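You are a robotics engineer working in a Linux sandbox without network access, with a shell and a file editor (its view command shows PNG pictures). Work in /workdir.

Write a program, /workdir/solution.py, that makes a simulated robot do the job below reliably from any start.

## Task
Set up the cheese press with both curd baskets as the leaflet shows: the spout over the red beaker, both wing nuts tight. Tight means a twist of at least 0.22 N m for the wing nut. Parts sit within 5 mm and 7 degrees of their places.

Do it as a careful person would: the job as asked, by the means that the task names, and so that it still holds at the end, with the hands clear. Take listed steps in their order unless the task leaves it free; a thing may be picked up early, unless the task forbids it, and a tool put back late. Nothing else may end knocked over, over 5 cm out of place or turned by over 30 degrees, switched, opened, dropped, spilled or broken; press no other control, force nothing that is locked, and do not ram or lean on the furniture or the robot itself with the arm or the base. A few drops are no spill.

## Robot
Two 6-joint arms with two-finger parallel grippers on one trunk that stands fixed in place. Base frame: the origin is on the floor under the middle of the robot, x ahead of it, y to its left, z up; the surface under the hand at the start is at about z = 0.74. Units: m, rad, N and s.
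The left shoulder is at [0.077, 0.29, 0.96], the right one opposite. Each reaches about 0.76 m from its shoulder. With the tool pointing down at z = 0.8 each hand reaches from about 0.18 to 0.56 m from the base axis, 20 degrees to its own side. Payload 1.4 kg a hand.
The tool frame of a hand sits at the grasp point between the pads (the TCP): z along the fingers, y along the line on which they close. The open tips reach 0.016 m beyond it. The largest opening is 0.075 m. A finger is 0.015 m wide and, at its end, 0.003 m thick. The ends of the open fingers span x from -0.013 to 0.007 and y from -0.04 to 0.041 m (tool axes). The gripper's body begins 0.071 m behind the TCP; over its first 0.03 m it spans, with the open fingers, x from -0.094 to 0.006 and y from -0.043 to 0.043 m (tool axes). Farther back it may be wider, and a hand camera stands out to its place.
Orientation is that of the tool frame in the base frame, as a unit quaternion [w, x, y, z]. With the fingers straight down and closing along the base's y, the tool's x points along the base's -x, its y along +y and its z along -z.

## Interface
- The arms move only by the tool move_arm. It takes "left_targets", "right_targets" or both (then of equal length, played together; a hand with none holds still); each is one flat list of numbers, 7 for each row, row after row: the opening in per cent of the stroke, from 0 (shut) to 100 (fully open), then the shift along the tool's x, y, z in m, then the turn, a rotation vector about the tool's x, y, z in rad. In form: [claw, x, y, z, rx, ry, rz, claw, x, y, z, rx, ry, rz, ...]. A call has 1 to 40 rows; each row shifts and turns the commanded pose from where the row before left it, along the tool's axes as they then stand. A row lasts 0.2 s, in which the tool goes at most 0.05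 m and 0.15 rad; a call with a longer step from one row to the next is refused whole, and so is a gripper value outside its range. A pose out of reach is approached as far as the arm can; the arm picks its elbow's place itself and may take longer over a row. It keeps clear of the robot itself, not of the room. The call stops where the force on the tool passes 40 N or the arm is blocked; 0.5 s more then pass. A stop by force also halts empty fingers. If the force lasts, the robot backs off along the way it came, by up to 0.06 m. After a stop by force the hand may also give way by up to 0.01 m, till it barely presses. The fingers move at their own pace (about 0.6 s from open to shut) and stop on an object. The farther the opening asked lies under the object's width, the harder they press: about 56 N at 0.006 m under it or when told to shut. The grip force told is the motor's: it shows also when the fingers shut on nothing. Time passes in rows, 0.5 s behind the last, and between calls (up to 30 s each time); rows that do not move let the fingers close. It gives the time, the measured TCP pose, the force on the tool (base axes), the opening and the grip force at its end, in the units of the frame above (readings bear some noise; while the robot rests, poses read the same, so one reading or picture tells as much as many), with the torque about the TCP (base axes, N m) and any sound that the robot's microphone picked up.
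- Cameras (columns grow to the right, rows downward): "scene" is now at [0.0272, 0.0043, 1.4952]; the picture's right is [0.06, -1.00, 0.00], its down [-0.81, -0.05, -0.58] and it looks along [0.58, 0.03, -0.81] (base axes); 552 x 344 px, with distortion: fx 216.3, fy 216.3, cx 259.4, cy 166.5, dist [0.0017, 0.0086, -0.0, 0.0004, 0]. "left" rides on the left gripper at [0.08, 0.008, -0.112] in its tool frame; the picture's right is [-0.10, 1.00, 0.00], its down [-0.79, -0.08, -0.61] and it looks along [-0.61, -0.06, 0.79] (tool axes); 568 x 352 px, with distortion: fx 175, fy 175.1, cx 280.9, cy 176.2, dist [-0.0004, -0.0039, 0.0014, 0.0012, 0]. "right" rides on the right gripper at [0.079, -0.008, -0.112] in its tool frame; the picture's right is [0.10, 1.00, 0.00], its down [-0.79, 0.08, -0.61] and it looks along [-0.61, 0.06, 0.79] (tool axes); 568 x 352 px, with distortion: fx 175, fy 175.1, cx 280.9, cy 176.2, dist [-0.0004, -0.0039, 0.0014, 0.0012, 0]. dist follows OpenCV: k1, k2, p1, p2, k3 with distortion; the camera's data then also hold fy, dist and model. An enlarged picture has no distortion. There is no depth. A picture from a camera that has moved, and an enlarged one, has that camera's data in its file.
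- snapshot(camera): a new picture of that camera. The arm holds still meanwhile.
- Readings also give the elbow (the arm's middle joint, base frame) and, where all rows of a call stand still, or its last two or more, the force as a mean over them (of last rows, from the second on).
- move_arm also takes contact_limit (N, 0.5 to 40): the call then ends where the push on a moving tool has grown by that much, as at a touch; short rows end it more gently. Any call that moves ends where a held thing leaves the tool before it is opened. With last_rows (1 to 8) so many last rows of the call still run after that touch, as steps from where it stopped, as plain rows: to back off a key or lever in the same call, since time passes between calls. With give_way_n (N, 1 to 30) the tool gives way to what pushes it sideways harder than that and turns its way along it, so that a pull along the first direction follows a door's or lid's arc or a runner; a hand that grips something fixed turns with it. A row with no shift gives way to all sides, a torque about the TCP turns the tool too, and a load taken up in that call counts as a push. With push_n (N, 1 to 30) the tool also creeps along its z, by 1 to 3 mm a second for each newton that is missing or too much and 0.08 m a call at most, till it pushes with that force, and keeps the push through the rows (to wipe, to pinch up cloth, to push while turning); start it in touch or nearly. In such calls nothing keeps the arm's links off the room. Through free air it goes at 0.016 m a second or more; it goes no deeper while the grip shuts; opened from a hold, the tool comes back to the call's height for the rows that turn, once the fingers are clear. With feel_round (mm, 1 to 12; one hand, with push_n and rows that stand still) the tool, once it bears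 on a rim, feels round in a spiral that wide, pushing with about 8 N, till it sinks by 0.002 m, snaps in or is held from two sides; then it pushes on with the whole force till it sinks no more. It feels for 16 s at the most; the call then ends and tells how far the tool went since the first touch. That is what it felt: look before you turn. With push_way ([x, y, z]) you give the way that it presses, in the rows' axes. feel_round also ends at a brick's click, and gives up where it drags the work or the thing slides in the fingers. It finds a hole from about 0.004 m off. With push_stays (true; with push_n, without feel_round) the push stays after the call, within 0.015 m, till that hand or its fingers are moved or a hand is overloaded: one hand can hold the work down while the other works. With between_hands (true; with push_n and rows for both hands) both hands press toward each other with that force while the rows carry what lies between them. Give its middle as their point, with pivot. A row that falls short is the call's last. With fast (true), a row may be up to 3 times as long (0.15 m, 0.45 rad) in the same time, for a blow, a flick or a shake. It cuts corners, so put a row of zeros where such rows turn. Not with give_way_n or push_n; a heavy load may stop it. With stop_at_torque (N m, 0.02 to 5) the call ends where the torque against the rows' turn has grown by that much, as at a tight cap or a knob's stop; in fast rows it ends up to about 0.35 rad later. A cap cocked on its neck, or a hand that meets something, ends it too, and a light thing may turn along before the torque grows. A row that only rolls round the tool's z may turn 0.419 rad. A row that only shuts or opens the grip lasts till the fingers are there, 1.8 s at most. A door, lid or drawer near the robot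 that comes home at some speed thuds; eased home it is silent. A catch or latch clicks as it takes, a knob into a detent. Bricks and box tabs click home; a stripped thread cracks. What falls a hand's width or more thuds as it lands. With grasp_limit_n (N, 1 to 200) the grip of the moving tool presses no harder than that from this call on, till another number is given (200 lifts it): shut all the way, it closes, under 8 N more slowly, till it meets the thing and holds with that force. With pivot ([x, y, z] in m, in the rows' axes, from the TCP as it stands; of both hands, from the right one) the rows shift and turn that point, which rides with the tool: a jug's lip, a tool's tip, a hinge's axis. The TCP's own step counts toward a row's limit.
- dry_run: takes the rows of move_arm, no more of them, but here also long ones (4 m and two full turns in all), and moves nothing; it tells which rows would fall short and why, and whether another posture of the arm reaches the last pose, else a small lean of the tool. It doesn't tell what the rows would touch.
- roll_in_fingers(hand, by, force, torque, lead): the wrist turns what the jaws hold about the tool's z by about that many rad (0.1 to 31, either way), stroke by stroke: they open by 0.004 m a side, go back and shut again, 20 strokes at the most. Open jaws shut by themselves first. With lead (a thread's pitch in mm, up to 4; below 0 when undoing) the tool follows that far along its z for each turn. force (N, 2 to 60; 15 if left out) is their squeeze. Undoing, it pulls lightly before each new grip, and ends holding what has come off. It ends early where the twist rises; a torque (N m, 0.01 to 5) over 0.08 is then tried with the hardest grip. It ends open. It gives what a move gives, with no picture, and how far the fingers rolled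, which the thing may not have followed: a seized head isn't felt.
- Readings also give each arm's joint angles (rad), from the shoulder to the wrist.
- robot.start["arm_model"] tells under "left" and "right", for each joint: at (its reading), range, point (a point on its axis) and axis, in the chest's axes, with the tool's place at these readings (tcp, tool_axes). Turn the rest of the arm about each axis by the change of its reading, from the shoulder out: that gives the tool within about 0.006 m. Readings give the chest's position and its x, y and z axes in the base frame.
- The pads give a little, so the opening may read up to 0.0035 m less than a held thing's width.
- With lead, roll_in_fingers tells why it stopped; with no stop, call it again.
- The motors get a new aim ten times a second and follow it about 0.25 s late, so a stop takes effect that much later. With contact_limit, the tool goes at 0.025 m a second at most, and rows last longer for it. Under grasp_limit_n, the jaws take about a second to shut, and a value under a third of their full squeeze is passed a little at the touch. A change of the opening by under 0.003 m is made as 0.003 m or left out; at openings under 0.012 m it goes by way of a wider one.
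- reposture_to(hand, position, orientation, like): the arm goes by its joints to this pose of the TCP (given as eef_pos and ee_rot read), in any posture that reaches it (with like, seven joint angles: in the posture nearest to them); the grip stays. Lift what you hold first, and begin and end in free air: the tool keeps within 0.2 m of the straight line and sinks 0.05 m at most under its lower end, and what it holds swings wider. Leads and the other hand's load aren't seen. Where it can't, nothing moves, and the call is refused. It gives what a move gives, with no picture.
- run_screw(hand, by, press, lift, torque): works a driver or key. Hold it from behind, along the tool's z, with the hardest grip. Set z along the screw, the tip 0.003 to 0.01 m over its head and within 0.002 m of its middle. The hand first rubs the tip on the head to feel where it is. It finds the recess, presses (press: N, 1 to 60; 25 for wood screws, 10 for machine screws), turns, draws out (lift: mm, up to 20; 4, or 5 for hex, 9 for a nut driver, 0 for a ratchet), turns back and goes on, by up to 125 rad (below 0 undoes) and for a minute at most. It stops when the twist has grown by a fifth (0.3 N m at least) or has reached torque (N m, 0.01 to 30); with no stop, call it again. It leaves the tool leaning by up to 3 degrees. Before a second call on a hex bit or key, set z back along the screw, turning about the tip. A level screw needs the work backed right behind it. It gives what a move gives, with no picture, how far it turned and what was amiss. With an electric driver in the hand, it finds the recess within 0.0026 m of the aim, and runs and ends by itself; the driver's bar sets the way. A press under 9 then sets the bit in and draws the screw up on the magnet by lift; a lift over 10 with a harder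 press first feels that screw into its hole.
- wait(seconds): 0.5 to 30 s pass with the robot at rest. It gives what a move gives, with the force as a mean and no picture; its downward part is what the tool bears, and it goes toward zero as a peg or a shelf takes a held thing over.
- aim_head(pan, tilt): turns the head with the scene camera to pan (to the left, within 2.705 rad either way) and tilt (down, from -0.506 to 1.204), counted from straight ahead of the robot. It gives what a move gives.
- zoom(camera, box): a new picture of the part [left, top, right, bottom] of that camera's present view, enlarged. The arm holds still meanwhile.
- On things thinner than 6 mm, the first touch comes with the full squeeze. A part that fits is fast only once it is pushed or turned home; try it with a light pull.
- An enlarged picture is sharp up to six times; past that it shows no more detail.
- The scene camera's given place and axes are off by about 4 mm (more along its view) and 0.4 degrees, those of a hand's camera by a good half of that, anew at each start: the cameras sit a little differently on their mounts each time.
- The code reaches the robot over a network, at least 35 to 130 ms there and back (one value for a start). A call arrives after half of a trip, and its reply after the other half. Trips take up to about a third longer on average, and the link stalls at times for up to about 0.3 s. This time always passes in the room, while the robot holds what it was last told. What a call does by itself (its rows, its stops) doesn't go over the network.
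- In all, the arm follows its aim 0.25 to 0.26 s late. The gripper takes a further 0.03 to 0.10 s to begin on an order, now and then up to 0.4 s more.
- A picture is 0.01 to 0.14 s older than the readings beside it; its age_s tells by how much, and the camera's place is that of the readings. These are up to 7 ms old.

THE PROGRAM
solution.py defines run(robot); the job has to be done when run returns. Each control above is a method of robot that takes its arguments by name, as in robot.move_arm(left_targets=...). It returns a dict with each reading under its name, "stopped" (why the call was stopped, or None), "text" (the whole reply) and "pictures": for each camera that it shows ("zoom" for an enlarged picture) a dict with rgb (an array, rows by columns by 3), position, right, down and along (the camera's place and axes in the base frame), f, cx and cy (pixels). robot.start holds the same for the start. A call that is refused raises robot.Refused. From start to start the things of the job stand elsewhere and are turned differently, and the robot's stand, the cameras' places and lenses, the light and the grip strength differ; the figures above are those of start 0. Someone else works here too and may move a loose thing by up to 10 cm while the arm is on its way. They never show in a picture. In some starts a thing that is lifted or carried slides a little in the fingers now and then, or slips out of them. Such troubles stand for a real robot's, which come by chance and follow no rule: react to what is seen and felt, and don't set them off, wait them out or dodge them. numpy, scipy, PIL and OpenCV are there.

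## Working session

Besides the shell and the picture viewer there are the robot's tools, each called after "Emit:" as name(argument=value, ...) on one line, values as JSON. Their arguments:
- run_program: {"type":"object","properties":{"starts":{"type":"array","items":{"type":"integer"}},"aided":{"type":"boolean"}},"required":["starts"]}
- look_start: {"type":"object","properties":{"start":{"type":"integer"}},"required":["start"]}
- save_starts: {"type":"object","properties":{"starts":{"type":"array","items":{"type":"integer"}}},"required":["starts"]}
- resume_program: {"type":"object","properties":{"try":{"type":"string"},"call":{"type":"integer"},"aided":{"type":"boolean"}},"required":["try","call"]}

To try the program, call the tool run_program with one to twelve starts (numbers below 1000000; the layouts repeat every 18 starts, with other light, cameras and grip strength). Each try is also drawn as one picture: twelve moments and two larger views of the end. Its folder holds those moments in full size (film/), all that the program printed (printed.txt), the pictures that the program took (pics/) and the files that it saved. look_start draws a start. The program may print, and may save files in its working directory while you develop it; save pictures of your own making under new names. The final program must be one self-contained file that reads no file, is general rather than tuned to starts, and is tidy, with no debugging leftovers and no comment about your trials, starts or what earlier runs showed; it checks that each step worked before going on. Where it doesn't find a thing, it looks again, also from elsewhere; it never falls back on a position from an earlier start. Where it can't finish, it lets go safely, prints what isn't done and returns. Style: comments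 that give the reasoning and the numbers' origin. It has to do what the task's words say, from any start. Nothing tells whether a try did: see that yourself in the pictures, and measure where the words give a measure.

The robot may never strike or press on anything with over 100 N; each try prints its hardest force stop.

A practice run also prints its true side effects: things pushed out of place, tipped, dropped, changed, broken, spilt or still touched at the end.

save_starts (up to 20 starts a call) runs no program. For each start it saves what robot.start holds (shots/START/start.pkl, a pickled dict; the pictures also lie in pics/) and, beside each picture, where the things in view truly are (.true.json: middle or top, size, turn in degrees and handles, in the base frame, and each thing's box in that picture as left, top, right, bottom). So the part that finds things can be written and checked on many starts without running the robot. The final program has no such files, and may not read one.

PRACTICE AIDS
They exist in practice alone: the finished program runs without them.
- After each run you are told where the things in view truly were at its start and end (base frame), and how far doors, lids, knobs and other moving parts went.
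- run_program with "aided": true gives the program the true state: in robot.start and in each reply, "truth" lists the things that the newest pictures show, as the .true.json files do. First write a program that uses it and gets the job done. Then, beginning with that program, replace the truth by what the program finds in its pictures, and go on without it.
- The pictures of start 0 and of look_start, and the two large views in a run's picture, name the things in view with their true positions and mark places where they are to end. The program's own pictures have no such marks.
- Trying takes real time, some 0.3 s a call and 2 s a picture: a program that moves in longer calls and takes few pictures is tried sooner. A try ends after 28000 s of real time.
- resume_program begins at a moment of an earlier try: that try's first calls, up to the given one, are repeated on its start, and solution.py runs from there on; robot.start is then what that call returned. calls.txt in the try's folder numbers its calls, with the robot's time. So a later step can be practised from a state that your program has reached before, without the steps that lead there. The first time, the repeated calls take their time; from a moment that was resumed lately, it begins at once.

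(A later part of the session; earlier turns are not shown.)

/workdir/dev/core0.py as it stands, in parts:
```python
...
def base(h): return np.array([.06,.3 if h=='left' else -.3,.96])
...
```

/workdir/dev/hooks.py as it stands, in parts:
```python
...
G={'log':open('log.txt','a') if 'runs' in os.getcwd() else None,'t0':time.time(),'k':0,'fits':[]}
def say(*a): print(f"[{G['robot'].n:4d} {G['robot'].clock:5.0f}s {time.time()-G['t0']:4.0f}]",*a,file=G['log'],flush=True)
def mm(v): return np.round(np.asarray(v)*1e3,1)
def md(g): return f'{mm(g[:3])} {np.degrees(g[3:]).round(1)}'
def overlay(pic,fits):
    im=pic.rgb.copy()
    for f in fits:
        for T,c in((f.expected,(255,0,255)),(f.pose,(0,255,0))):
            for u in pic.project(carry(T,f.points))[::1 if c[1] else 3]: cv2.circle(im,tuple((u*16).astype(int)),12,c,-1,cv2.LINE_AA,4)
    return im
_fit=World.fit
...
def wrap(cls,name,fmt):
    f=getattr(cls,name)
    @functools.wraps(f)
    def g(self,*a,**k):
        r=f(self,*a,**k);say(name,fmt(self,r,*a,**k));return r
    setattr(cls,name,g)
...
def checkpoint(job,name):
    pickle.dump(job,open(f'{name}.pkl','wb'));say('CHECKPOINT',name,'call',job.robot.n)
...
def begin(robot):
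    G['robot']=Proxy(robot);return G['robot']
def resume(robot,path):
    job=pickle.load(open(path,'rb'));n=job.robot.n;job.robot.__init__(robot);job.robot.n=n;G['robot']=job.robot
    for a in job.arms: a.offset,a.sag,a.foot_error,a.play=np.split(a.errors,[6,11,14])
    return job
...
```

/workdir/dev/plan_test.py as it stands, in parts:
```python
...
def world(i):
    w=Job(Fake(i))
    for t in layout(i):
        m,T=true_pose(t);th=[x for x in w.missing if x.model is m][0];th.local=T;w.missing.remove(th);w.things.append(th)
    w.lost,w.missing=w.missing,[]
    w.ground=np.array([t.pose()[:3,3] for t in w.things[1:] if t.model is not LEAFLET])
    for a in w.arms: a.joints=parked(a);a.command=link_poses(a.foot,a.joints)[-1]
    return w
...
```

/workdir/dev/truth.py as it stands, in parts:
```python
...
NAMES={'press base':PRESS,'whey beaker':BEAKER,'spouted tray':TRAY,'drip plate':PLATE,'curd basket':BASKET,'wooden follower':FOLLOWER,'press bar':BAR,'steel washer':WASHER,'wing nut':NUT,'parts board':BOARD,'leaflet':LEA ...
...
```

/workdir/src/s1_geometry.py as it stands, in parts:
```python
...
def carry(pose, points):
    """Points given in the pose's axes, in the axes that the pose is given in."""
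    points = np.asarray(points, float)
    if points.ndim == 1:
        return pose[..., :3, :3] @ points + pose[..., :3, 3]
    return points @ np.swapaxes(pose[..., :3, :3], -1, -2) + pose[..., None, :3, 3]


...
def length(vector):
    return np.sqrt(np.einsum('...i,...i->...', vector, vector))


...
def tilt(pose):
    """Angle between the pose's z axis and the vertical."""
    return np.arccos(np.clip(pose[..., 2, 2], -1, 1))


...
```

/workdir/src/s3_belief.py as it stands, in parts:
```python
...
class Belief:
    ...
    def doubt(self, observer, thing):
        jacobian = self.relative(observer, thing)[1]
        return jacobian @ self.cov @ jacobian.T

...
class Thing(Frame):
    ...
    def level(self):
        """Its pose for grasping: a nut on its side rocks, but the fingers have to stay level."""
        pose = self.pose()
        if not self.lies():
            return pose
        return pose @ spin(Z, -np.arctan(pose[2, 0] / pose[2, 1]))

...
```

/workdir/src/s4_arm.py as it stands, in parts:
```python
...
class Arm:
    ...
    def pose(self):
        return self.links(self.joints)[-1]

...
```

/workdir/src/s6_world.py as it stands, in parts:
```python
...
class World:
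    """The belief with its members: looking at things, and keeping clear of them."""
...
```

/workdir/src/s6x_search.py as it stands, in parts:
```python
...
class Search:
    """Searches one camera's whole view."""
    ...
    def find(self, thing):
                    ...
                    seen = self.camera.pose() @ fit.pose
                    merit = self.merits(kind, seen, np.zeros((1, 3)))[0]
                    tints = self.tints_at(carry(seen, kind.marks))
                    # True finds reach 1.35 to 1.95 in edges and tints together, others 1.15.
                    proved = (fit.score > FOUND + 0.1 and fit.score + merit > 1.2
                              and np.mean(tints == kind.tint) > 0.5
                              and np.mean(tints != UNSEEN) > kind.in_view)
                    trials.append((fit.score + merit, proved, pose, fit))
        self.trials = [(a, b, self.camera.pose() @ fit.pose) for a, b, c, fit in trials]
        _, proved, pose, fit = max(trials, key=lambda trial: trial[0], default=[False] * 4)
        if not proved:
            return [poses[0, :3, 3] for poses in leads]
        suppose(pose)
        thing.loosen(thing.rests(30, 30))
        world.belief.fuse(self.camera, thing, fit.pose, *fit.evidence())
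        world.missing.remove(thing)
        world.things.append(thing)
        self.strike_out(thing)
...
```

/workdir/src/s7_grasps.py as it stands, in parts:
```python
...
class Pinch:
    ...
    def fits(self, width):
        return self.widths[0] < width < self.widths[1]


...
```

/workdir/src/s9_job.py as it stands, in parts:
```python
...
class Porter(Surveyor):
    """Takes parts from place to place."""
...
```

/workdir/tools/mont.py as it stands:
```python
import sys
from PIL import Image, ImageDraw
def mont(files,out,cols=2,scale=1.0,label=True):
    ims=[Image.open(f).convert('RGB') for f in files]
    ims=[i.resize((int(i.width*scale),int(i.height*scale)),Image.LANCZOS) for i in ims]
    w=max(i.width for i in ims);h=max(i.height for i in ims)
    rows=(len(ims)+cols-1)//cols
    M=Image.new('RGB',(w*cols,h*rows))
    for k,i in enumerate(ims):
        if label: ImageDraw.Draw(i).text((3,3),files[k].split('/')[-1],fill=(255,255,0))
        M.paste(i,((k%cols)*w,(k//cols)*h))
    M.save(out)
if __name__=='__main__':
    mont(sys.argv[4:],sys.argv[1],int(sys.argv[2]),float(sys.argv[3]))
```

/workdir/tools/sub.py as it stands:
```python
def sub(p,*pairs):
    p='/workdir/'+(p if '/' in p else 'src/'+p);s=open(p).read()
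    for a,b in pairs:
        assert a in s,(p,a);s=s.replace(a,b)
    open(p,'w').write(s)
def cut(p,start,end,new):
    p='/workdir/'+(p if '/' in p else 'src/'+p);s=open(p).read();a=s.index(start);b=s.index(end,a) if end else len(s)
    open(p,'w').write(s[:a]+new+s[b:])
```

```bash
cd /workdir; cat dev/hooks.py dev/plan_test.py dev/truth.py dev/lib.py tools/both.sh tools/sub.py; cat solution.py
```

```text
"""Development harness: call counting, logging of fits, checkpoints."""
from truth import *
import lib,time,os,functools,traceback
class Proxy:
    def __init__(s,robot): s._r=robot;s.n=0;s.start=robot.start;s.Refused=robot.Refused;s.last=robot.start;s.clock=robot.start['clock']
    def __getattr__(s,k):
        if k.startswith('_'): raise AttributeError(k)
        f=getattr(s._r,k)
        def g(**kw):
            r=f(**kw);s.n+=1;s.last=r;s.clock=r.get('clock',s.clock)
            if 'left_eef_pos' in r: s.reading=r
            for line in r.get('text','').splitlines():
                if any(w in line.lower() for w in('sound','heard','thud','click','crack')): say('SOUND',line)
            return r
        return g
    def __getstate__(s): return {'n':s.n}
    def __setstate__(s,d): s.__dict__.update(d)
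G={'log':open('log.txt','a') if 'runs' in os.getcwd() else None,'t0':time.time(),'k':0,'fits':[]}
def say(*a): print(f"[{G['robot'].n:4d} {G['robot'].clock:5.0f}s {time.time()-G['t0']:4.0f}]",*a,file=G['log'],flush=True)
def mm(v): return np.round(np.asarray(v)*1e3,1)
def md(g): return f'{mm(g[:3])} {np.degrees(g[3:]).round(1)}'
def overlay(pic,fits):
    im=pic.rgb.copy()
    for f in fits:
        for T,c in((f.expected,(255,0,255)),(f.pose,(0,255,0))):
            for u in pic.project(carry(T,f.points))[::1 if c[1] else 3]: cv2.circle(im,tuple((u*16).astype(int)),12,c,-1,cv2.LINE_AA,4)
    return im
_fit=World.fit
def fit(self,pic,thing,*jolt):
    f=_fit(self,pic,thing,*jolt)
    if jolt and f.score<pic.fits[-1].score+.06: return f
    if not hasattr(pic,'k'): G['k']+=1;pic.k=G['k'];pic.fits=[]
    if f is None: say('  fit',pic.k,pic.camera.name,thing.model.name,'not in view');return f
    g=gap(f.expected,f.pose);pic.fits.append(f);R=thing.pose()[:3,:3]
    say(f'  {"JOLT" if jolt else "fit"} {pic.k} {pic.camera.name} {thing.model.name} n={len(f.points)} sc={f.score:.2f} d={md(np.r_[R@g[:3],R@g[3:]])} chi={np.sqrt(g@f.prior@g):.1f} sig={mm(np.sqrt(f.doubt.diagonal()[:3]))}')
    os.makedirs('fits',exist_ok=True);cv2.imwrite(f'fits/{pic.k:03d}.jpg',overlay(pic,pic.fits)[...,::-1])
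    pickle.dump(dict(png=cv2.imencode('.png',pic.rgb)[1],f=pic.f,centre=pic.centre,cam=pic.camera.name,model=thing.model.name,expected=f.expected,pose=f.pose,doubt=f.doubt,outline=(f.points,f.tangents,f.edges),score=f.score,campose=pic.camera.pose(),mount=pic.camera.local,joints=[a.joints for a in self.arms],widths=[a.width for a in self.arms],truth=G['robot'].last.get('truth')),open(f'fits/{pic.k:03d}_{len(pic.fits)}.pkl','wb'))
    return f
World.fit=fit
def wrap(cls,name,fmt):
    f=getattr(cls,name)
    @functools.wraps(f)
    def g(self,*a,**k):
        r=f(self,*a,**k);say(name,fmt(self,r,*a,**k));return r
    setattr(cls,name,g)
wrap(Arm,'settle',lambda s,r,tool,point=PAD,**k:f'{s.side} miss {mm(s.miss(tool,point))} {np.degrees(length(gap(s.pose(),tool)[3:])):.2f}')
wrap(Arm,'lower',lambda s,r,tool,point=PAD,**k:f'{s.side} above {mm(r)} miss {mm(s.miss(tool,point))} F {G["robot"].last[s.side+"_force"]}')
wrap(Arm,'steer',lambda s,r,tool,point,onward=0,free=0:f'      miss {mm(s.miss(rise(onward)@tool,point))} rot {np.degrees(gap(s.pose(),tool)[3:]).round(2)} lead {mm(s.lead[:3])}')
wrap(Arm,'grip',lambda s,r,o,**k:f'{s.side} {mm(o)} -> {mm(s.width)} {s.squeeze}N')
wrap(World,'travel',lambda s,r,arm,goal:f'{arm.side} to {arm.pose()[:3,3].round(3)} q {arm.joints.round(2)}')
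def calib(job):
    for a in job.arms: say(a.side,'dq',np.degrees(a.offset).round(1),'sag',mm(a.sag),'foot',mm(a.foot_error),'cam',md(gap(a.camera.mount,a.camera.local)))
def compare(job,only=None):
    G['robot'].snapshot(camera='scene')
    for t in G['robot'].last.get('truth',[]):
        m=NAMES[t['name']]
        if only is not None and m is not only.model or not job.all(m): continue
        th=min(job.all(m),key=lambda th:length(carry(th.pose(),m.middle)-t['centre']))
        if only in(None,th): say('  truth',m.name,'est-true',mm(carry(th.pose(),m.middle)-t['centre']),'true',t['centre'],'tilt',t['tilt'],'est',np.degrees(tilt(th.pose())).round(1),'yaw',t['yaw'])
def checkpoint(job,name):
    pickle.dump(job,open(f'{name}.pkl','wb'));say('CHECKPOINT',name,'call',job.robot.n)
for _cls in (Model,Pinch):
    def _red(self): 
        for k,v in vars(lib).items():
            if v is self: return (_get,(k,))
        for m,ps in PINCHES.items():
            if self in ps: return (_pinch,(m,ps.index(self)))
    _cls.__reduce__=_red
def _get(k): return getattr(lib,k)
def _pinch(m,i): return PINCHES[m][i]
def begin(robot):
    G['robot']=Proxy(robot);return G['robot']
def resume(robot,path):
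    job=pickle.load(open(path,'rb'));n=job.robot.n;job.robot.__init__(robot);job.robot.n=n;G['robot']=job.robot
    for a in job.arms: a.offset,a.sag,a.foot_error,a.play=np.split(a.errors,[6,11,14])
    return job
def seed_from_truth(job,start):
    rng=np.random.default_rng(start)
    for t in layout(start):
        m,T=true_pose(t);rnd=m in(BEAKER,PLATE,BASKET,FOLLOWER,WASHER)
        th=job.add(m,T);th.loosen(th.rests(2,1.5))
    job.press=job.all(PRESS)[0];job.ground=np.array([t.pose()[:3,3] for t in job.things[1:] if t.model is not LEAFLET])
def which(robot): return int(os.getcwd().split('start')[-1].split('_')[0])

_send=Arm.send
def send(self,joints,**k):
    try: return _send(self,joints,**k)
    finally:
        r=G['robot'].last
        if G['log']: pickle.dump(dict(n=G['robot'].n,side=self.side,cmd=joints_for(self.foot,self.command),q=self.joints.copy(),held=self.held and self.held.model.name,droop=self.droop(self.joints),mass=self.held and self.held.model.mass,F=r.get(self.side+'_force'),M=r.get(self.side+'_moment'),w=self.width),open('sends.pkl','ab'))
Arm.send=send
def sends(path):
    f=open(path,'rb');out=[]
    while True:
        try: out.append(pickle.load(f))
        except EOFError: return out

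def truths(job,names=('wing nut',)):
    r=G['robot'].snapshot(camera='scene')
    for t in r.get('truth',[]):
        if t['name'] in names: say('  TRUTH',{k:v for k,v in t.items() if k not in('box','size','name')})
def shot(job,name,arm,point,r=.04):
    ims=[]
    for cam in (arm.camera,job.scene):
        px=cam.pixels(point+r*np.r_[np.eye(3),-np.eye(3)]);ims.append(cv2.resize(cam.enlarge(px.min(0),px.max(0)).rgb,(568,352)))
    cv2.imwrite(f'shot_{name}.jpg',np.vstack(ims)[...,::-1])
def state(arm,tag=''):
    r=G['robot'].reading;T=arm.pose();A=arm.links(arm.aim())[-1];g=gap(T,A);R=T[:3,:3]
    say(tag,'pad',mm(carry(T,PAD)),'lag',md(np.r_[R@g[:3],R@g[3:]]),'F',r[arm.side+'_force'],'M',r[arm.side+'_moment'],'w',mm(arm.width),'held',mm(arm.held.pose()[:3,3]) if arm.held else '')
from truth import *
import time,sys
def world(i):
    w=Job(Fake(i))
    for t in layout(i):
        m,T=true_pose(t);th=[x for x in w.missing if x.model is m][0];th.local=T;w.missing.remove(th);w.things.append(th)
    w.lost,w.missing=w.missing,[]
    w.ground=np.array([t.pose()[:3,3] for t in w.things[1:] if t.model is not LEAFLET])
    for a in w.arms: a.joints=parked(a);a.command=link_poses(a.foot,a.joints)[-1]
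    return w
if __name__=='__main__':
  for i in map(int,sys.argv[1:]) if sys.argv[1:] else range(18):
    t0=time.time();w=world(i);out=[];legs=[]
    def move(th,c,to):
        lean=lambda T:f'{np.degrees(np.arcsin(-T[2,0])):.0f}';m=th.model
        legs.append(f"{c.arm.side[0]}{PINCHES[m].index(c.pinch)}/{c.cost:.1f}/{lean(th.pose()@c.tool)}>{lean(to.pose()@c.turn@c.tool)}");w.c=c.cost
        th.put(to.base,to.pose()@(c.turn if m is not WASHER else np.eye(4)),np.zeros((6,6)))
    w.move=move
    for n in w.all(NUT): w.make_way(n)
    if legs: out.append('ASIDE:'+'+'.join(legs))
    w.nuts.sort(key=lambda seat: -seat.pose()[0, 3])
    for seat in w.seats[:-2]+w.nuts:
        legs=[]
        if seat is w.bar:
            arm,pull=w.pull()
            if pull.any():
                class Stop(Exception): pass
                def travel(arm,T): out.append(f'PULL:{arm.side[0]} {(pull*1e3).round()} grip {((inverse(w.press.pose())@T@rise(.04))[:3,3]*1e3).round()} lean {np.degrees(np.arccos(-T[2,2])):.0f} q {arm.solve(T).round(1)}');raise Stop
                w.travel=travel
                try: w.draw_near(w.press.pose()[:3,3]);out.append('NOPULL')
                except Stop: pass
                w.press.local=shift(pull)@w.press.local
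                out.append('free %.0f'%(1e3*w.clearance(carry(w.press.pose(),PRESS.inside)[None],0,[t for t in w.things if t.parent is not w.press and t is not w.press])[0]))
        try: w.fill(seat)
        except Trouble: legs.append('FAIL')
        if len(legs)>1 or w.c>3 or 'FAIL' in legs: out.append(seat.model.name[:3]+':'+'+'.join(legs))
    for s in w.nuts:
        if s.part:
            s.part.local=s.part.local@rise(-.006)
    for s in w.nuts:
        if s.part: sw=max((Swing(w,a,s.part) for a in w.arms),key=lambda swing:swing.span-swing.cost/2);out.append(f'sw {sw.arm.side[0]}{sw.span/DEG:.0f}')
    print(i,' '.join(out),'%.0fs'%(time.time()-t0),flush=True)
from lib import *
import json,glob,pickle
NAMES={'press base':PRESS,'whey beaker':BEAKER,'spouted tray':TRAY,'drip plate':PLATE,'curd basket':BASKET,'wooden follower':FOLLOWER,'press bar':BAR,'steel washer':WASHER,'wing nut':NUT,'parts board':BOARD,'leaflet':LEAFLET}
def true_pose(t):
    m=NAMES[t['name']];R=spin(Z,t['yaw']*DEG)
    if m is NUT and t['tilt']>45: R=R@spin(X,np.pi/2)
    mid=m.middle.copy()
    if m is LEAFLET: R=R@spin(Z,np.pi)
    T=shift(t['centre'])@R@shift(-mid)
    if abs(T[2,3]-TABLE)<.0015: T[2,3]=TABLE
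    return m,T
def layout(i):
    T={}
    for f in sorted(glob.glob(f'/workdir/shots/{i%18}/pics/*.true.json')):
        for t in json.load(open(f))['things']: T[(t['name'],tuple(t['centre']))]=t
    return list(T.values())
class Fake:
    Refused=ValueError
    def __init__(s,i): s.start=pickle.load(open(f'/workdir/shots/{i}/start.pkl','rb'))
    def aim_head(s,**k): pass
    def snapshot(s,camera): return s.start
"""The sources as one module, with true line numbers."""
import glob as _glob
for _f in sorted(_glob.glob('/workdir/src/s*.py')): exec(compile(open(_f).read(),_f,'exec'))
np.set_printoptions(suppress=True,linewidth=200,precision=4)
#!/bin/bash
# both.sh script "args A" "args B"
cd /workdir; export OMP_NUM_THREADS=1 OPENBLAS_NUM_THREADS=1
timeout 570 python $1 $2 > /tmp/a.txt 2>&1 &
timeout 570 python $1 $3 > /tmp/b.txt 2>&1
wait; cat /tmp/a.txt /tmp/b.txt
def sub(p,*pairs):
    p='/workdir/'+(p if '/' in p else 'src/'+p);s=open(p).read()
    for a,b in pairs:
        assert a in s,(p,a);s=s.replace(a,b)
    open(p,'w').write(s)
def cut(p,start,end,new):
    p='/workdir/'+(p if '/' in p else 'src/'+p);s=open(p).read();a=s.index(start);b=s.index(end,a) if end else len(s)
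    open(p,'w').write(s[:a]+new+s[b:])
import sys;sys.path.insert(0,'/workdir/dev')
from hooks import *
def run(robot):
    robot=begin(robot);job=Job(robot);job.unfold();c=job.scene;out=[]
    r=robot.snapshot(camera='scene');truth=r['truth']
    for box in [[0,0,552,344]]+[[x,y,x+184,y+115] for y in (57,143,229) for x in (10,126,242,358)]:
        d=robot.zoom(camera='scene',box=box)['pictures']['zoom'];d=dict(d);d['rgb']=cv2.imencode('.png',d['rgb'])[1];out.append((box,d))
    pickle.dump(dict(start=robot.start,plain=r,tiles=out,truth=truth,joints=[a.joints for a in job.arms]),open('data.pkl','wb'))
```

```bash
cd /workdir; df -h . | tail -1; du -sh runs; ls runs | tail -5; ls runs/027*; cat > /tmp/e.py <<'E'
import sys;sys.path.insert(0,'/workdir/tools')
from sub import *
cut('dev/hooks.py','_fit=World.fit','def wrap(','''_fit=World.fit
def fit(self,pic,thing,*jolt):
    f=_fit(self,pic,thing,*jolt)
    if G.get('quiet'): return f
    if not hasattr(pic,'k'): G['k']=pic.k=G['robot'].n;pic.fits=[]
    if f is None: say('  fit',pic.camera.name,thing.model.name,'not in view');return f
    if jolt and pic.fits and f.score<pic.fits[-1].score+.06: return f
    g=gap(f.expected,f.pose);pic.fits.append(f);R=thing.pose()[:3,:3]
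    say(f'  {"JOLT" if jolt else "fit"} {pic.camera.name} {thing.model.name} n={len(f.points)} sc={f.score:.2f} d={md(np.r_[R@g[:3],R@g[3:]])} chi={np.sqrt(g@f.prior@g):.1f} sig={mm(np.sqrt(f.doubt.diagonal()[:3]))}')
    os.makedirs('fits',exist_ok=True);cv2.imwrite(f'fits/{pic.k:04d}.jpg',overlay(pic,pic.fits)[...,::-1],[cv2.IMWRITE_JPEG_QUALITY,80])
    return f
World.fit=fit
_find=Search.find
def find(self,thing):
    G['quiet']=True
    try: r=_find(self,thing)
    finally: G['quiet']=False
    say('find',self.camera.name,thing.model.name,'MISSING '+str(np.round(r,3).tolist()) if thing in self.world.missing else f'{thing.pose()[:3,3].round(3)} tilt {np.degrees(tilt(thing.pose())):.0f} {off_truth(thing)}');return r
Search.find=find
def off_truth(th):
    m=th.model;ts=[t for t in G['robot'].truth if NAMES.get(t['name']) is m]
    if not ts: return ''
    c=carry(th.pose(),m.middle);t=min(ts,key=lambda t:length(c-t['centre']))
    return f"| est-true {mm(c-t['centre'])} true {t['centre']} tilt {t['tilt']} yaw {t['yaw']}"
''')
sub('dev/hooks.py',("s.clock=robot.start['clock']","s.clock=robot.start['clock'];s.truth=[]"),
("            if 'left_eef_pos' in r: s.reading=r\n","            if 'left_eef_pos' in r: s.reading=r\n            if r.get('truth'): s.truth=r['truth']\n            if r.get('stopped'): say('STOPPED',r['stopped'])\n"),
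("wrap(Arm,'steer'","if os.environ.get('STEER'): wrap(Arm,'steer'"))
cut('dev/hooks.py','def seed_from_truth','def which','')
cut('dev/hooks.py','_send=Arm.send','def truths','')
open('/workdir/dev/hooks.py','a').write('''
def before(cls,name,fmt):
    f=getattr(cls,name)
    @functools.wraps(f)
    def g(self,*a,**k):
        say('>>',name,fmt(self,*a,**k))
        try: return f(self,*a,**k)
        except Trouble as t:
            if not hasattr(t,'told'): t.told=1;say('!! TROUBLE',t,'@',' < '.join(f'{x.name}:{x.lineno}' for x in traceback.extract_tb(t.__traceback__)[::-1] if x.name!='g'))
            raise
    setattr(cls,name,g)
def lean(T): return f'{np.degrees(np.arcsin(-T[2,0])):.0f}'
before(Porter,'move',lambda s,th,c,to:f"{th.model.name} {th.pose()[:3,3].round(3)} {c.arm.side} pinch {PINCHES[th.model].index(c.pinch)} cost {c.cost:.1f} lean {lean(th.level()@c.tool)}>{lean(to.pose()@c.turn@c.tool)} to {to.base.model.name} {to.pose()[:3,3].round(3)}")
for _n in('recover','clear_hands','survey'): before(Porter,_n,lambda s:'')
before(Porter,'put_away',lambda s,a:a.side)
before(Porter,'peek',lambda s,t,l:t.model.name)
before(Porter,'lose',lambda s,t:t.model.name)
wrap(Porter,'let_go',lambda s,r,arm,seat:'')
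_move=Porter.move
def move(s,th,c,to):
    _move(s,th,c,to);say('== moved',th.model.name,'off seat',md(gap(to.base.pose()@to.place,th.pose())),off_truth(th))
Porter.move=move
wrap(Surveyor,'calibrate',lambda s,r,a:f"{a.side} dq {np.degrees(a.offset).round(1)} foot {mm(a.foot_error)} {off_truth(s.press)}")
wrap(Swing,'stroke',lambda s,r,step,tw:f'turned {r[0]/DEG:.0f} tight {r[1]} span {s.span/DEG:.0f} last {np.round(tw[-6:],2)} {off_truth(s.nut)}')
wrap(Swing,'bite',lambda s,r:f'at {s.swung/DEG:.0f} play {r/DEG:.0f} width {mm(s.arm.width)}')
def _stepper(name):
    f=getattr(Job,name)
    @functools.wraps(f)
    def g(self,*a):
        if G['log'] and not any(x.held or x.way for x in self.arms) and not G.get('depth'): checkpoint(self,f'cp{self.robot.n:04d}')
        G['depth']=G.get('depth',0)+1
        try: return f(self,*a)
        finally: G['depth']-=1
    setattr(Job,name,g);before(Job,name,lambda s,*a:' '.join(x.model.name if hasattr(x,'model') else str(x) for x in a))
for _n in('get_ready','fill','make_way','draw_near','screw'): _stepper(_n)
def full(robot,path=None):
    """The whole program, or its rest from a checkpoint."""
    try:
        if path:
            job=resume(robot,path);job.unfold=lambda:0
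            if job.ground is not None: job.get_ready=lambda:0
            Job.__getstate__=lambda s:{k:v for k,v in vars(s).items() if k not in('unfold','get_ready')}
            job.undone=['x']*13;lib.Job=lambda r:job;lib.run(job.robot)
        else: lib.run(begin(robot))
    except BaseException: say(traceback.format_exc());raise
    say('END')
''')
sub('s6x_search.py',("        self.trials = [(a, b, self.camera.pose() @ fit.pose) for a, b, c, fit in trials]\n",""))
E
python /tmp/e.py; cat > solution.py <<'E'
import sys;sys.path.insert(0,'/workdir/dev')
from hooks import full
def run(robot): full(robot)
E
cd dev; python -c "import hooks"
```

```text
/dev/vda        252G  2.3G   79G   3% /
853M	runs
029_start26
029_start28
029_start31
029_start32
029_start35
calls.txt
film
film.png
fits
log.txt
pics
printed.txt
sends.pkl
solution.py
```

```bash
cd /workdir; python - <<'E'
import sys;sys.path.insert(0,'/workdir/tools')
from sub import *
sub('dev/hooks.py',("lib.Job=lambda r:job;lib.run","lib.Job=lambda r:setattr(lib,'Job',Job) or job;lib.run"))
E
```

```text
(no output)
```

Emit:
run_program(starts=[1,3], aided=true)

```text
start 1: the program ran to its end; ended at 2029 s after 1926 calls; force stops 0; side effects: none; picture: runs/030_start1/film.png
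truly, at the start (base frame, m): press base middle [0.451, 0.06, 0.851], turned -175.0 degrees; whey beaker middle [0.286, 0.012, 0.756], turned -163.0 degrees; spouted tray middle [0.298, -0.145, 0.749], turned -156.0 degrees; drip plate middle [0.519, -0.15, 0.752], turned -104.0 degrees; curd basket middle [0.287, 0.241, 0.766], turned 110.0 degrees; wooden follower middle [0.28, 0.418, 0.756], turned -92.0 degrees; curd basket middle [0.487, 0.249, 0.766], turned 9.0 degrees; wooden follower middle [0.559, 0.427, 0.756], turned -32.0 degrees; press bar middle [0.548, -0.377, 0.749], turned -176.0 degrees; steel washer middle [0.36, -0.291, 0.757], turned -93.0 degrees; steel washer middle [0.407, -0.293, 0.757], turned -93.0 degrees; wing nut middle [0.492, -0.257, 0.748], turned -90.0 degrees; wing nut middle [0.312, -0.288, 0.759], turned -93.0 degrees; parts board middle [0.335, -0.289, 0.748], turned -93.0 degrees
truly, at the end (base frame, m): press base middle [0.451, 0.06, 0.851], turned -175.0 degrees; whey beaker middle [0.446, 0.118, 0.779], turned 43.0 degrees; spouted tray middle [0.452, 0.046, 0.806], turned -176.0 degrees; drip plate middle [0.451, 0.034, 0.866], turned -142.0 degrees; curd basket middle [0.452, 0.035, 0.827], turned -119.0 degrees; wooden follower middle [0.452, 0.035, 0.844], turned 102.0 degrees; curd basket middle [0.45, 0.035, 0.89], turned 10.0 degrees; wooden follower middle [0.451, 0.035, 0.908], turned -77.0 degrees; press bar middle [0.453, 0.036, 0.933], turned -175.0 degrees; steel washer middle [0.365, 0.028, 0.944], turned -64.0 degrees; steel washer middle [0.541, 0.044, 0.942], turned -125.0 degrees; wing nut middle [0.365, 0.028, 0.957], turned 80.0 degrees; wing nut middle [0.541, 0.043, 0.954], turned 172.0 degrees
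The press is set up.

start 3: the program ran to its end; ended at 1144 s after 1135 calls; force stops 0; side effects: none; picture: runs/030_start3/film.png
truly, at the start (base frame, m): press base middle [0.505, 0.175, 0.851], turned 90.0 degrees; whey beaker middle [0.309, 0.169, 0.756], turned -13.0 degrees; spouted tray middle [0.344, -0.066, 0.749], turned -85.0 degrees; drip plate middle [0.575, -0.041, 0.752], turned -128.0 degrees; curd basket middle [0.325, 0.278, 0.766], turned 147.0 degrees; wooden follower middle [0.311, 0.425, 0.756], turned 173.0 degrees; curd basket middle [0.46, 0.368, 0.766], turned -91.0 degrees; wooden follower middle [0.51, 0.545, 0.756], turned -16.0 degrees; press bar middle [0.433, -0.304, 0.749], turned -157.0 degrees; steel washer middle [0.456, -0.187, 0.757], turned -99.0 degrees; steel washer middle [0.502, -0.194, 0.757], turned -99.0 degrees; wing nut middle [0.298, -0.193, 0.748], turned -86.0 degrees; wing nut middle [0.607, -0.166, 0.748], turned -25.0 degrees; parts board middle [0.431, -0.183, 0.748], turned -99.0 degrees
truly, at the end (base frame, m): press base middle [0.505, 0.175, 0.851], turned 90.0 degrees; whey beaker middle [0.567, 0.175, 0.779], turned 87.0 degrees; spouted tray middle [0.492, 0.176, 0.807], turned 89.0 degrees; drip plate middle [0.483, 0.174, 0.867], turned -117.0 degrees; curd basket middle [0.481, 0.176, 0.892], turned 91.0 degrees; wooden follower middle [0.482, 0.175, 0.846], turned 83.0 degrees; curd basket middle [0.481, 0.176, 0.828], turned -159.0 degrees; wooden follower middle [0.48, 0.176, 0.91], turned -66.0 degrees; press bar middle [0.481, 0.176, 0.935], turned 89.0 degrees; steel washer middle [0.481, 0.263, 0.945], turned -28.0 degrees; steel washer middle [0.48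, 0.088, 0.945], turned -119.0 degrees; wing nut middle [0.298, -0.193, 0.748], turned -86.0 degrees; wing nut middle [0.564, -0.101, 0.747], turned -10.0 degrees
Trouble: the wing nut is not where it was.
Trouble: a wing nut is not found.
Trouble: a wing nut is not found.
Trouble: a wing nut is not found.
Trouble: a wing nut is not found.
Trouble: a wing nut is not found.
Given up: six tries have failed.
Not done: the wing nut is not in place; the wing nut is not in place; the wing nuts are not tight.
```

```bash
cd /workdir; grep -E "==|>>|!!|SOUND|STOPPED|find|calibrate|END" runs/030_start3/log.txt | cut -c1-220 | head -90
```

```text
[   8    13s    7] >> get_ready 
[  18    13s   13] find scene press [0.482 0.188 0.74 ] tilt 0 | est-true [ 0.5 12.9  2.5] true [0.505, 0.175, 0.851] tilt 0 yaw 90.0
[  22    13s   19] find scene leaflet [0.885 0.275 0.739] tilt 1 
[  26    13s   21] find scene basket [0.464 0.38  0.74 ] tilt 1 | est-true [ 4.2 11.7 -0. ] true [0.46, 0.368, 0.766] tilt 0 yaw -91.0
[  29    13s   23] find scene basket [0.328 0.288 0.74 ] tilt 1 | est-true [ 3.2  9.7 -0. ] true [0.325, 0.278, 0.766] tilt 0 yaw 147.0
[  31    13s   26] find scene tray [ 0.362 -0.055  0.74 ] tilt 0 | est-true [7.8 9.8 0. ] true [0.344, -0.066, 0.749] tilt 0 yaw -85.0
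[  32    13s   27] find scene drip plate [ 0.583 -0.028  0.74 ] tilt 0 | est-true [ 7.8 12.7  0.6] true [0.575, -0.041, 0.752] tilt 0 yaw -128.0
[  34    13s   29] find scene bar [ 0.443 -0.292  0.74 ] tilt 0 | est-true [ 9.4 11.9  0.1] true [0.433, -0.304, 0.749] tilt 0 yaw -157.0
[  37    13s   31] find scene follower [0.31  0.435 0.74 ] tilt 0 | est-true [-1. 10.  0.] true [0.311, 0.425, 0.756] tilt 0 yaw 173.0
[  39    13s   32] find scene follower [0.508 0.558 0.74 ] tilt 0 | est-true [-2.4 12.5  0. ] true [0.51, 0.545, 0.756] tilt 0 yaw -16.0
[  40    13s   33] find scene parts board [ 0.438 -0.172  0.74 ] tilt 0 
[  41    13s   34] find scene beaker [0.311 0.179 0.74 ] tilt 0 | est-true [ 2.2  9.5 -0. ] true [0.309, 0.169, 0.756] tilt 0 yaw -13.0
[  43    13s   36] find scene washer [ 0.463 -0.175  0.756] tilt 0 | est-true [ 7.  11.9  0. ] true [0.456, -0.187, 0.757] tilt 0 yaw -99.0
[  44    13s   37] find scene washer [ 0.51  -0.182  0.756] tilt 0 | est-true [ 7.7 12.3 -0. ] true [0.502, -0.194, 0.757] tilt 0 yaw -99.0
[  46    13s   39] find scene wing nut [ 0.316 -0.182  0.748] tilt 90 | est-true [6.6 9.7 0.3] true [0.298, -0.193, 0.748] tilt 90 yaw -86.0
[  47    13s   40] find scene wing nut [ 0.619 -0.141  0.749] tilt 93 | est-true [ 7.5 14.6  0.3] true [0.607, -0.166, 0.748] tilt 90 yaw -25.0
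[  65    54s   59] calibrate left dq [-0.5 -0.1 -0.1 -1.3  3.5 -1.2] foot [-6.9  4.4  2.1] | est-true [ 1.9 12.4  2.4] true [0.505, 0.175, 0.851] tilt 0 yaw 90.0
[  83    90s   81] calibrate right dq [0.1 0.2 0.4 4.3 0.8 0.5] foot [20.2  7.4 -2. ] | est-true [-0.5 11.4  2.4] true [0.505, 0.175, 0.851] tilt 0 yaw 90.0
[  83    90s   81] >> survey 
[  83    90s   81] >> make_way wing nut
[  83    90s   81] >> make_way wing nut
[  83    90s   81] >> fill beaker
[  83    90s   81] >> move beaker [0.308 0.178 0.74 ] left pinch 0 cost 0.8 lean 20>20 to press [0.563 0.187 0.762]
[ 121   135s  118] == moved beaker off seat [ 0.7 -2.7  1.6] [-0.  -0.  10.1] | est-true [-2.1 12.   0.2] true [0.567, 0.175, 0.779] tilt 0 yaw 87.0
[ 121   135s  118] >> fill tray
[ 121   135s  118] >> move tray [ 0.356 -0.056  0.74 ] left pinch 0 cost 1.1 lean 20>20 to press [0.48  0.186 0.798]
[ 171   185s  166] == moved tray off seat [1.  0.1 0.2] [ 0.   0.1 -0.1] | est-true [-3.  11.3 -0.3] true [0.492, 0.176, 0.807] tilt 0 yaw 89.0
[ 171   185s  166] >> fill basket
[ 171   185s  166] >> move basket [0.455 0.379 0.74 ] left pinch 0 cost 0.6 lean 10>10 to press [0.479 0.186 0.801]
[ 217   229s  208] == moved basket off seat [0.9 0.7 0.4] [   0.    -0.2 -159.9] | est-true [-2.8 11.4 -0.2] true [0.48, 0.176, 0.828] tilt 0 yaw -159.0
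[ 217   229s  208] >> fill follower
[ 217   229s  208] >> move follower [0.304 0.434 0.74 ] left pinch 0 cost 0.7 lean 10>10 to press [0.478 0.187 0.829]
[ 261   273s  248] == moved follower off seat [-0.   0.4  0.6] [  0.1  -0.1 179.9] | est-true [-3.9 11.8 -0.1] true [0.481, 0.175, 0.846] tilt 0 yaw 83.0
[ 261   273s  248] >> fill drip plate
[ 261   273s  248] >> move drip plate [ 0.573 -0.029  0.74 ] left pinch 0 cost 1.3 lean 35>35 to press [0.477 0.187 0.854]
[ 301   312s  284] == moved drip plate off seat [-0.9 -1.5  0.4] [  0.    0.1 -80.2] | est-true [-3.9 11.6  0.2] true [0.483, 0.174, 0.867] tilt 0 yaw -117.0
[ 301   312s  284] >> fill basket
[ 301   312s  284] >> move basket [0.32  0.288 0.74 ] left pinch 0 cost 0.6 lean -0>0 to press [0.478 0.187 0.865]
[ 353   356s  327] == moved basket off seat [1.2 0.3 0.2] [  -0.1   -0.1 -139.8] | est-true [-3.6 11.3 -0.5] true [0.481, 0.176, 0.892] tilt 0 yaw 91.0
[ 353   356s  327] >> fill follower
[ 353   356s  327] >> move follower [0.501 0.556 0.74 ] left pinch 0 cost 0.9 lean 20>20 to press [0.478 0.187 0.893]
[ 405   407s  370] == moved follower off seat [1.2 1.5 0.3] [   0.2    0.3 -140. ] | est-true [-4.2 11.6 -0.3] true [0.48, 0.176, 0.91] tilt 0 yaw -66.0
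[ 405   407s  370] >> draw_near [0.4761 0.1863 0.7393]
[ 405   407s  370] >> fill bar
[ 405   407s  372] >> move bar [ 0.434 -0.293  0.74 ] right pinch 0 cost 0.3 lean -0>0 to chassis [ 0.374 -0.055  0.74 ]
[ 446   448s  404] == moved bar off seat [0.3 0.8 0.2] [-0.1  0.2  0.2] | est-true [-2.8 11.3  0.2] true [0.377, -0.065, 0.749] tilt 0 yaw 177.0
[ 446   448s  404] >> move bar [ 0.374 -0.054  0.74 ] left pinch 1 cost 2.5 lean 45>45 to press [0.476 0.187 0.925]
[ 512   511s  461] == moved bar off seat [0.8 0.2 0.4] [  0.3   0.5 179.5] | est-true [-4.4 12.2 -0.4] true [0.481, 0.176, 0.935] tilt 0 yaw 89.0
[ 512   511s  461] >> fill washer
[ 512   511s  461] >> move washer [ 0.501 -0.182  0.756] right pinch 0 cost 3.0 lean 40>40 to press [0.477 0.099 0.943]
[ 623   608s  584] == moved washer off seat [ 0.4  1.3 -0.2] [ -0.1   0.4 -99.6] | est-true [-3.8 11.7 -1. ] true [0.48, 0.088, 0.945] tilt 0 yaw -119.0
[ 623   608s  584] >> fill washer
[ 623   608s  584] >> move washer [ 0.455 -0.175  0.756] left pinch 0 cost 2.7 lean 40>39 to press [0.477 0.275 0.943]
[ 674   661s  637] == moved washer off seat [-0.3  1.2  0.5] [ -0.1  -0.2 -19.9] | est-true [-5.6 11.9 -0.2] true [0.481, 0.263, 0.945] tilt 0 yaw -28.0
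[ 674   661s  637] >> screw wing nut False
[ 674   661s  637] >> fill wing nut
[ 674   661s  637] >> move wing nut [ 0.608 -0.14   0.749] right pinch 0 cost 2.6 lean 43>-49 to press [0.478 0.099 0.951]
[ 679   673s  643] !! TROUBLE the wing nut is not where it was @ pick_up:209 < move:193
[ 679   673s  643] >> recover 
[ 679   673s  643] >> clear_hands 
[ 685   681s  648] >> lose wing nut
[ 685   681s  648] >> survey 
[ 695   681s  655] find scene wing nut MISSING [[0.563, -0.076, 0.748]]
[ 695   681s  655] >> peek wing nut
[ 701   689s  660] find left wing nut MISSING [[0.283, -0.194, 0.748]]
[ 707   698s  666] find right wing nut MISSING []
[ 712   702s  670] find right wing nut MISSING []
[ 718   711s  677] find left wing nut MISSING []
[ 725   721s  685] find right wing nut MISSING [[0.559, -0.078, 0.748]]
[ 735   728s  693] find right wing nut MISSING [[0.567, -0.085, 0.74], [0.543, -0.079, 0.74], [0.29, -0.157, 0.74]]
[ 743   737s  700] find right wing nut MISSING [[0.568, -0.078, 0.748]]
[ 749   748s  707] find left wing nut MISSING []
[ 754   756s  713] find left wing nut MISSING []
[ 765   770s  723] find right wing nut MISSING [[0.563, -0.076, 0.748]]
[ 765   770s  723] !! TROUBLE a wing nut is not found @ peek:96
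[ 765   770s  723] >> recover 
[ 765   770s  723] >> clear_hands 
[ 769   776s  728] >> survey 
[ 779   776s  734] find scene wing nut MISSING [[0.563, -0.076, 0.748]]
[ 779   776s  734] >> peek wing nut
[ 784   783s  739] find left wing nut MISSING []
[ 791   790s  746] find right wing nut MISSING [[0.553, -0.074, 0.748]]
[ 797   796s  752] find right wing nut MISSING [[0.559, -0.076, 0.748]]
[ 803   800s  757] find right wing nut MISSING [[0.561, -0.078, 0.748]]
[ 811   812s  765] find left wing nut MISSING []
[ 816   815s  769] find left wing nut MISSING []
[ 821   821s  774] find left wing nut MISSING []
[ 826   829s  780] find left wing nut MISSING []
[ 838   845s  792] find right wing nut MISSING [[0.55, -0.073, 0.748]]
[ 843   850s  796] find right wing nut MISSING []
```

View /workdir/runs/030_start1/film.png

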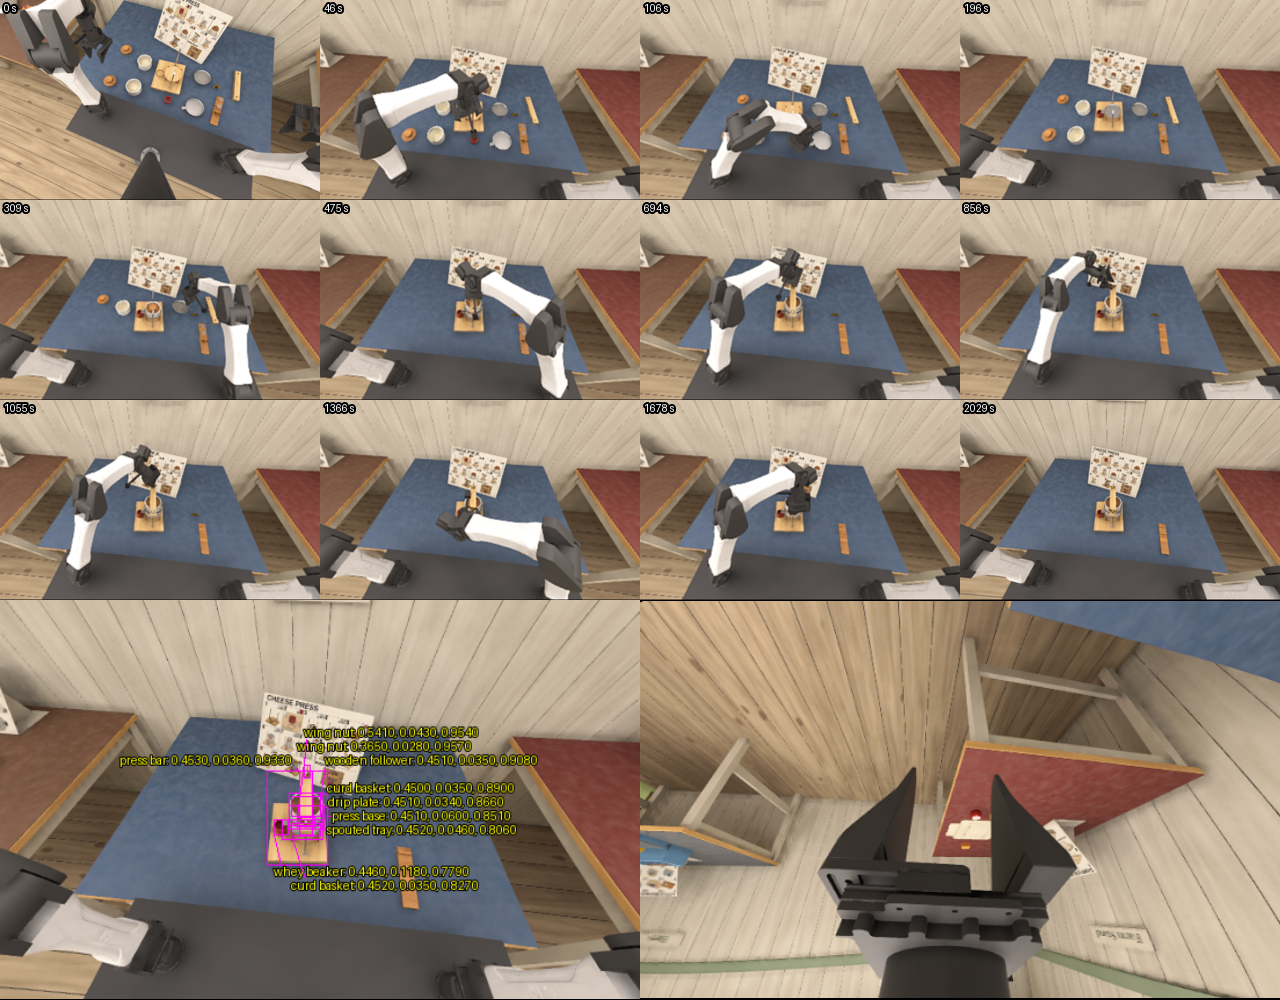

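```bash
cd /workdir; grep -E "==|>>|!!|SOUND|STOPPED|calibrate|END" runs/030_start1/log.txt | cut -c1-200 | tail -n +25; grep -E "stroke" runs/030_start1/log.txt | cut -c1-200 | awk 'NR%6==0 || /True/'; grep -c stroke runs/030_start1/log.txt
```

```text
[ 364   384s  339] >> fill follower
[ 364   384s  339] >> move follower [0.556 0.428 0.74 ] left pinch 0 cost 0.8 lean 20>20 to press [0.452 0.037 0.894]
[ 411   427s  378] == moved follower off seat [-0.1  0.8  0.6] [ -0.2  -0.1 130. ] | est-true [-1.5  1.7  0.3] true [0.454, 0.035, 0.91] tilt 0 yaw -77.0
[ 411   427s  378] >> draw_near [0.4514 0.0375 0.7397]
[ 411   427s  378] >> fill bar
[ 411   427s  378] >> move bar [ 0.546 -0.376  0.74 ] right pinch 1 cost 1.5 lean 35>35 to press [0.452 0.038 0.926]
[ 485   494s  438] == moved bar off seat [ 0.3  0.2 -0.2] [ -0.   -0.5 180. ] | est-true [-1.8  1.2 -0.4] true [0.454, 0.036, 0.935] tilt 0 yaw -175.0
[ 485   494s  438] >> fill washer
[ 485   494s  438] >> move washer [ 0.405 -0.292  0.756] right pinch 0 cost 3.1 lean 45>45 to press [0.54  0.045 0.943]
[ 530   535s  488] == moved washer off seat [ 0.9 -0.4 -0.2] [ -0.2   0.1 150. ] | est-true [ 0.6  1.6 -1.2] true [0.54, 0.044, 0.945] tilt 0 yaw -123.0
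[ 530   535s  488] >> fill washer
[ 530   535s  489] >> move washer [ 0.358 -0.29   0.756] right pinch 0 cost 2.1 lean 20>20 to press [0.366 0.029 0.944]
[ 575   578s  537] == moved washer off seat [0.9 0.1 0.8] [  0.  -0. -70.] | est-true [-2.2  2.2  0.7] true [0.365, 0.027, 0.945] tilt 0 yaw 32.0
[ 575   578s  537] >> screw wing nut False
[ 575   578s  537] >> fill wing nut
[ 575   578s  539] >> move wing nut [ 0.309 -0.287  0.748] right pinch 0 cost 0.6 lean -0>0 to chassis [ 0.327 -0.189  0.74 ]
[ 616   618s  575] == moved wing nut off seat [0.5 0.8 0.2] [-0.3 -0.1  0. ] | est-true [-3.3  1.7  0.7] true [0.33, -0.192, 0.751] tilt 0 yaw 21.0
[ 616   618s  576] >> move wing nut [ 0.327 -0.19   0.74 ] left pinch 0 cost 1.5 lean 40>40 to press [0.54  0.047 0.951]
[ 681   686s  646] == moved wing nut off seat [ 0.9 -0.   1.6] [ 1.1  0.4 60.2] | est-true [-1.   2.4  0.2] true [0.541, 0.044, 0.964] tilt 0 yaw 65.0
[1142  1240s 1580] >> screw wing nut True
[1142  1240s 1580] >> fill wing nut
[1142  1240s 1580] >> move wing nut [ 0.501 -0.254  0.748] right pinch 0 cost 2.5 lean 40>-48 to press [0.365 0.035 0.956]
[1333  1405s 1800] == moved wing nut off seat [ 0.9 -0.4  1.2] [  -0.5    0.3 -104.5] | est-true [-2.   1.9  1.4] true [0.366, 0.028, 0.964] tilt 0 yaw 80.0
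[1774  1880s 2902] >> screw wing nut True
[1774  1880s 2902] >> fill wing nut
[1906  2002s 3228] >> screw wing nut True
[1906  2002s 3228] >> fill wing nut
[1925  2024s 3250] >> clear_hands 
[1926  2029s 3253] END
[ 765   794s  789] stroke turned 100 tight False span 135 last [0.05 0.16 0.2  0.14 0.09 0.05] | est-true [-0.7  1.9  0.2] true [0.541, 0.044, 0.962] tilt 0 yaw -114.0
[ 836   893s  927] stroke turned 100 tight False span 135 last [0.15 0.1  0.09 0.1  0.16 0.08] | est-true [-0.9  1.8  0.5] true [0.541, 0.044, 0.96] tilt 0 yaw 67.0
[ 905   988s 1058] stroke turned 101 tight False span 135 last [0.07 0.16 0.15 0.15 0.08 0.1 ] | est-true [-1.1  1.9  0.6] true [0.541, 0.044, 0.958] tilt 0 yaw -114.0
[1023  1117s 1303] stroke turned 99 tight False span 135 last [0.06 0.14 0.14 0.1  0.1  0.12] | est-true [-1.   3.   0.7] true [0.541, 0.043, 0.956] tilt 0 yaw 66.0
[1353  1443s 1839] stroke turned 132 tight False span 170 last [0.11 0.1  0.07 0.14 0.06 0.08] | est-true [-1.7  2.6  0.9] true [0.366, 0.028, 0.964] tilt 0 yaw -50.0
[1480  1588s 2163] stroke turned 98 tight False span 170 last [0.16 0.13 0.15 0.14 0.1  0.08] | est-true [-0.7  3.7  0.7] true [0.366, 0.028, 0.961] tilt 0 yaw -153.0
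[1679  1786s 2669] stroke turned 170 tight False span 170 last [0.2  0.19 0.06 0.07 0.14 0.13] | est-true [-0.2  4.3  0.9] true [0.365, 0.028, 0.958] tilt 0 yaw 66.0
[1771  1877s 2899] stroke turned 160 tight True span 170 last [0.23 0.24 0.25 0.24 0.25 0.64] | est-true [-0.1  4.4  1.4] true [0.365, 0.028, 0.956] tilt 0 yaw 80.0
[1877  1976s 3157] stroke turned 38 tight False span 110 last [0.36 0.38 0.5  0.37 0.49 0.37] | est-true [-1.4  3.3  0.4] true [0.541, 0.043, 0.954] tilt 0 yaw -154.0
[1903  2000s 3225] stroke turned 48 tight True span 110 last [0.24 0.47 0.45 0.42 0.38 0.7 ] | est-true [-1.7  2.3  0.5] true [0.541, 0.043, 0.954] tilt 0 yaw 172.0
[1922  2021s 3248] stroke turned 8 tight True span 170 last [0.45 0.42 0.38 0.7  0.5  0.62] | est-true [-1.3  3.3  0.4] true [0.365, 0.028, 0.957] tilt 0 yaw 80.0
50
```

```bash
cd /workdir; ls runs/030_start3/pics | awk -F_ '$1>=693 && $1<=726' | head -50; sed -n '693,697p;722,726p' runs/030_start3/calls.txt | cut -c1-150; du -sh runs/030*
```

```text
693_zoom.json
693_zoom.png
696_zoom.json
696_zoom.png
701_zoom.json
701_zoom.png
702_zoom.json
702_zoom.png
706_zoom.json
706_zoom.png
707_zoom.json
707_zoom.png
718_zoom.json
718_zoom.png
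722_zoom.json
722_zoom.png
723_zoom.json
723_zoom.png
693 682.6 s zoom
694 682.7 s zoom
695 684.5 s zoom
696 689.0 s move_arm
697 689.0 s zoom
722 720.8 s zoom
723 720.9 s zoom
724 721.0 s zoom
725 722.0 s zoom
726 726.7 s move_arm
95M	runs/030_start1
149M	runs/030_start3
```

```bash
cd /workdir; rm -f view/*; ls runs/030_start3/pics | awk -F_ '$1>=684 && $1<=770' | grep png | tr '\n' ' '; python tools/mont.py view/a.png 3 0.7 $(ls runs/030_start3/pics/*.png | awk -F'[/_]' '$5>=684 && $5<=745' | tail -12)
```

```text
693_zoom.png 696_zoom.png 701_zoom.png 702_zoom.png 706_zoom.png 707_zoom.png 718_zoom.png 722_zoom.png 723_zoom.png 729_zoom.png 733_zoom.png 734_zoom.png 735_zoom.png 736_zoom.png 737_zoom.png 738_zoom.png 739_zoom.png 740_zoom.png 741_zoom.png 742_zoom.png 743_zoom.png 744_zoom.png 745_zoom.png 747_zoom.png 748_zoom.png 749_zoom.png 750_zoom.png 751_zoom.png 754_zoom.png 755_zoom.png 756_zoom.png 757_zoom.png 759_zoom.png 760_zoom.png 761_zoom.png 762_zoom.png 766_zoom.png 767_zoom.png 768_zoom.png 769_zoom.png 
```

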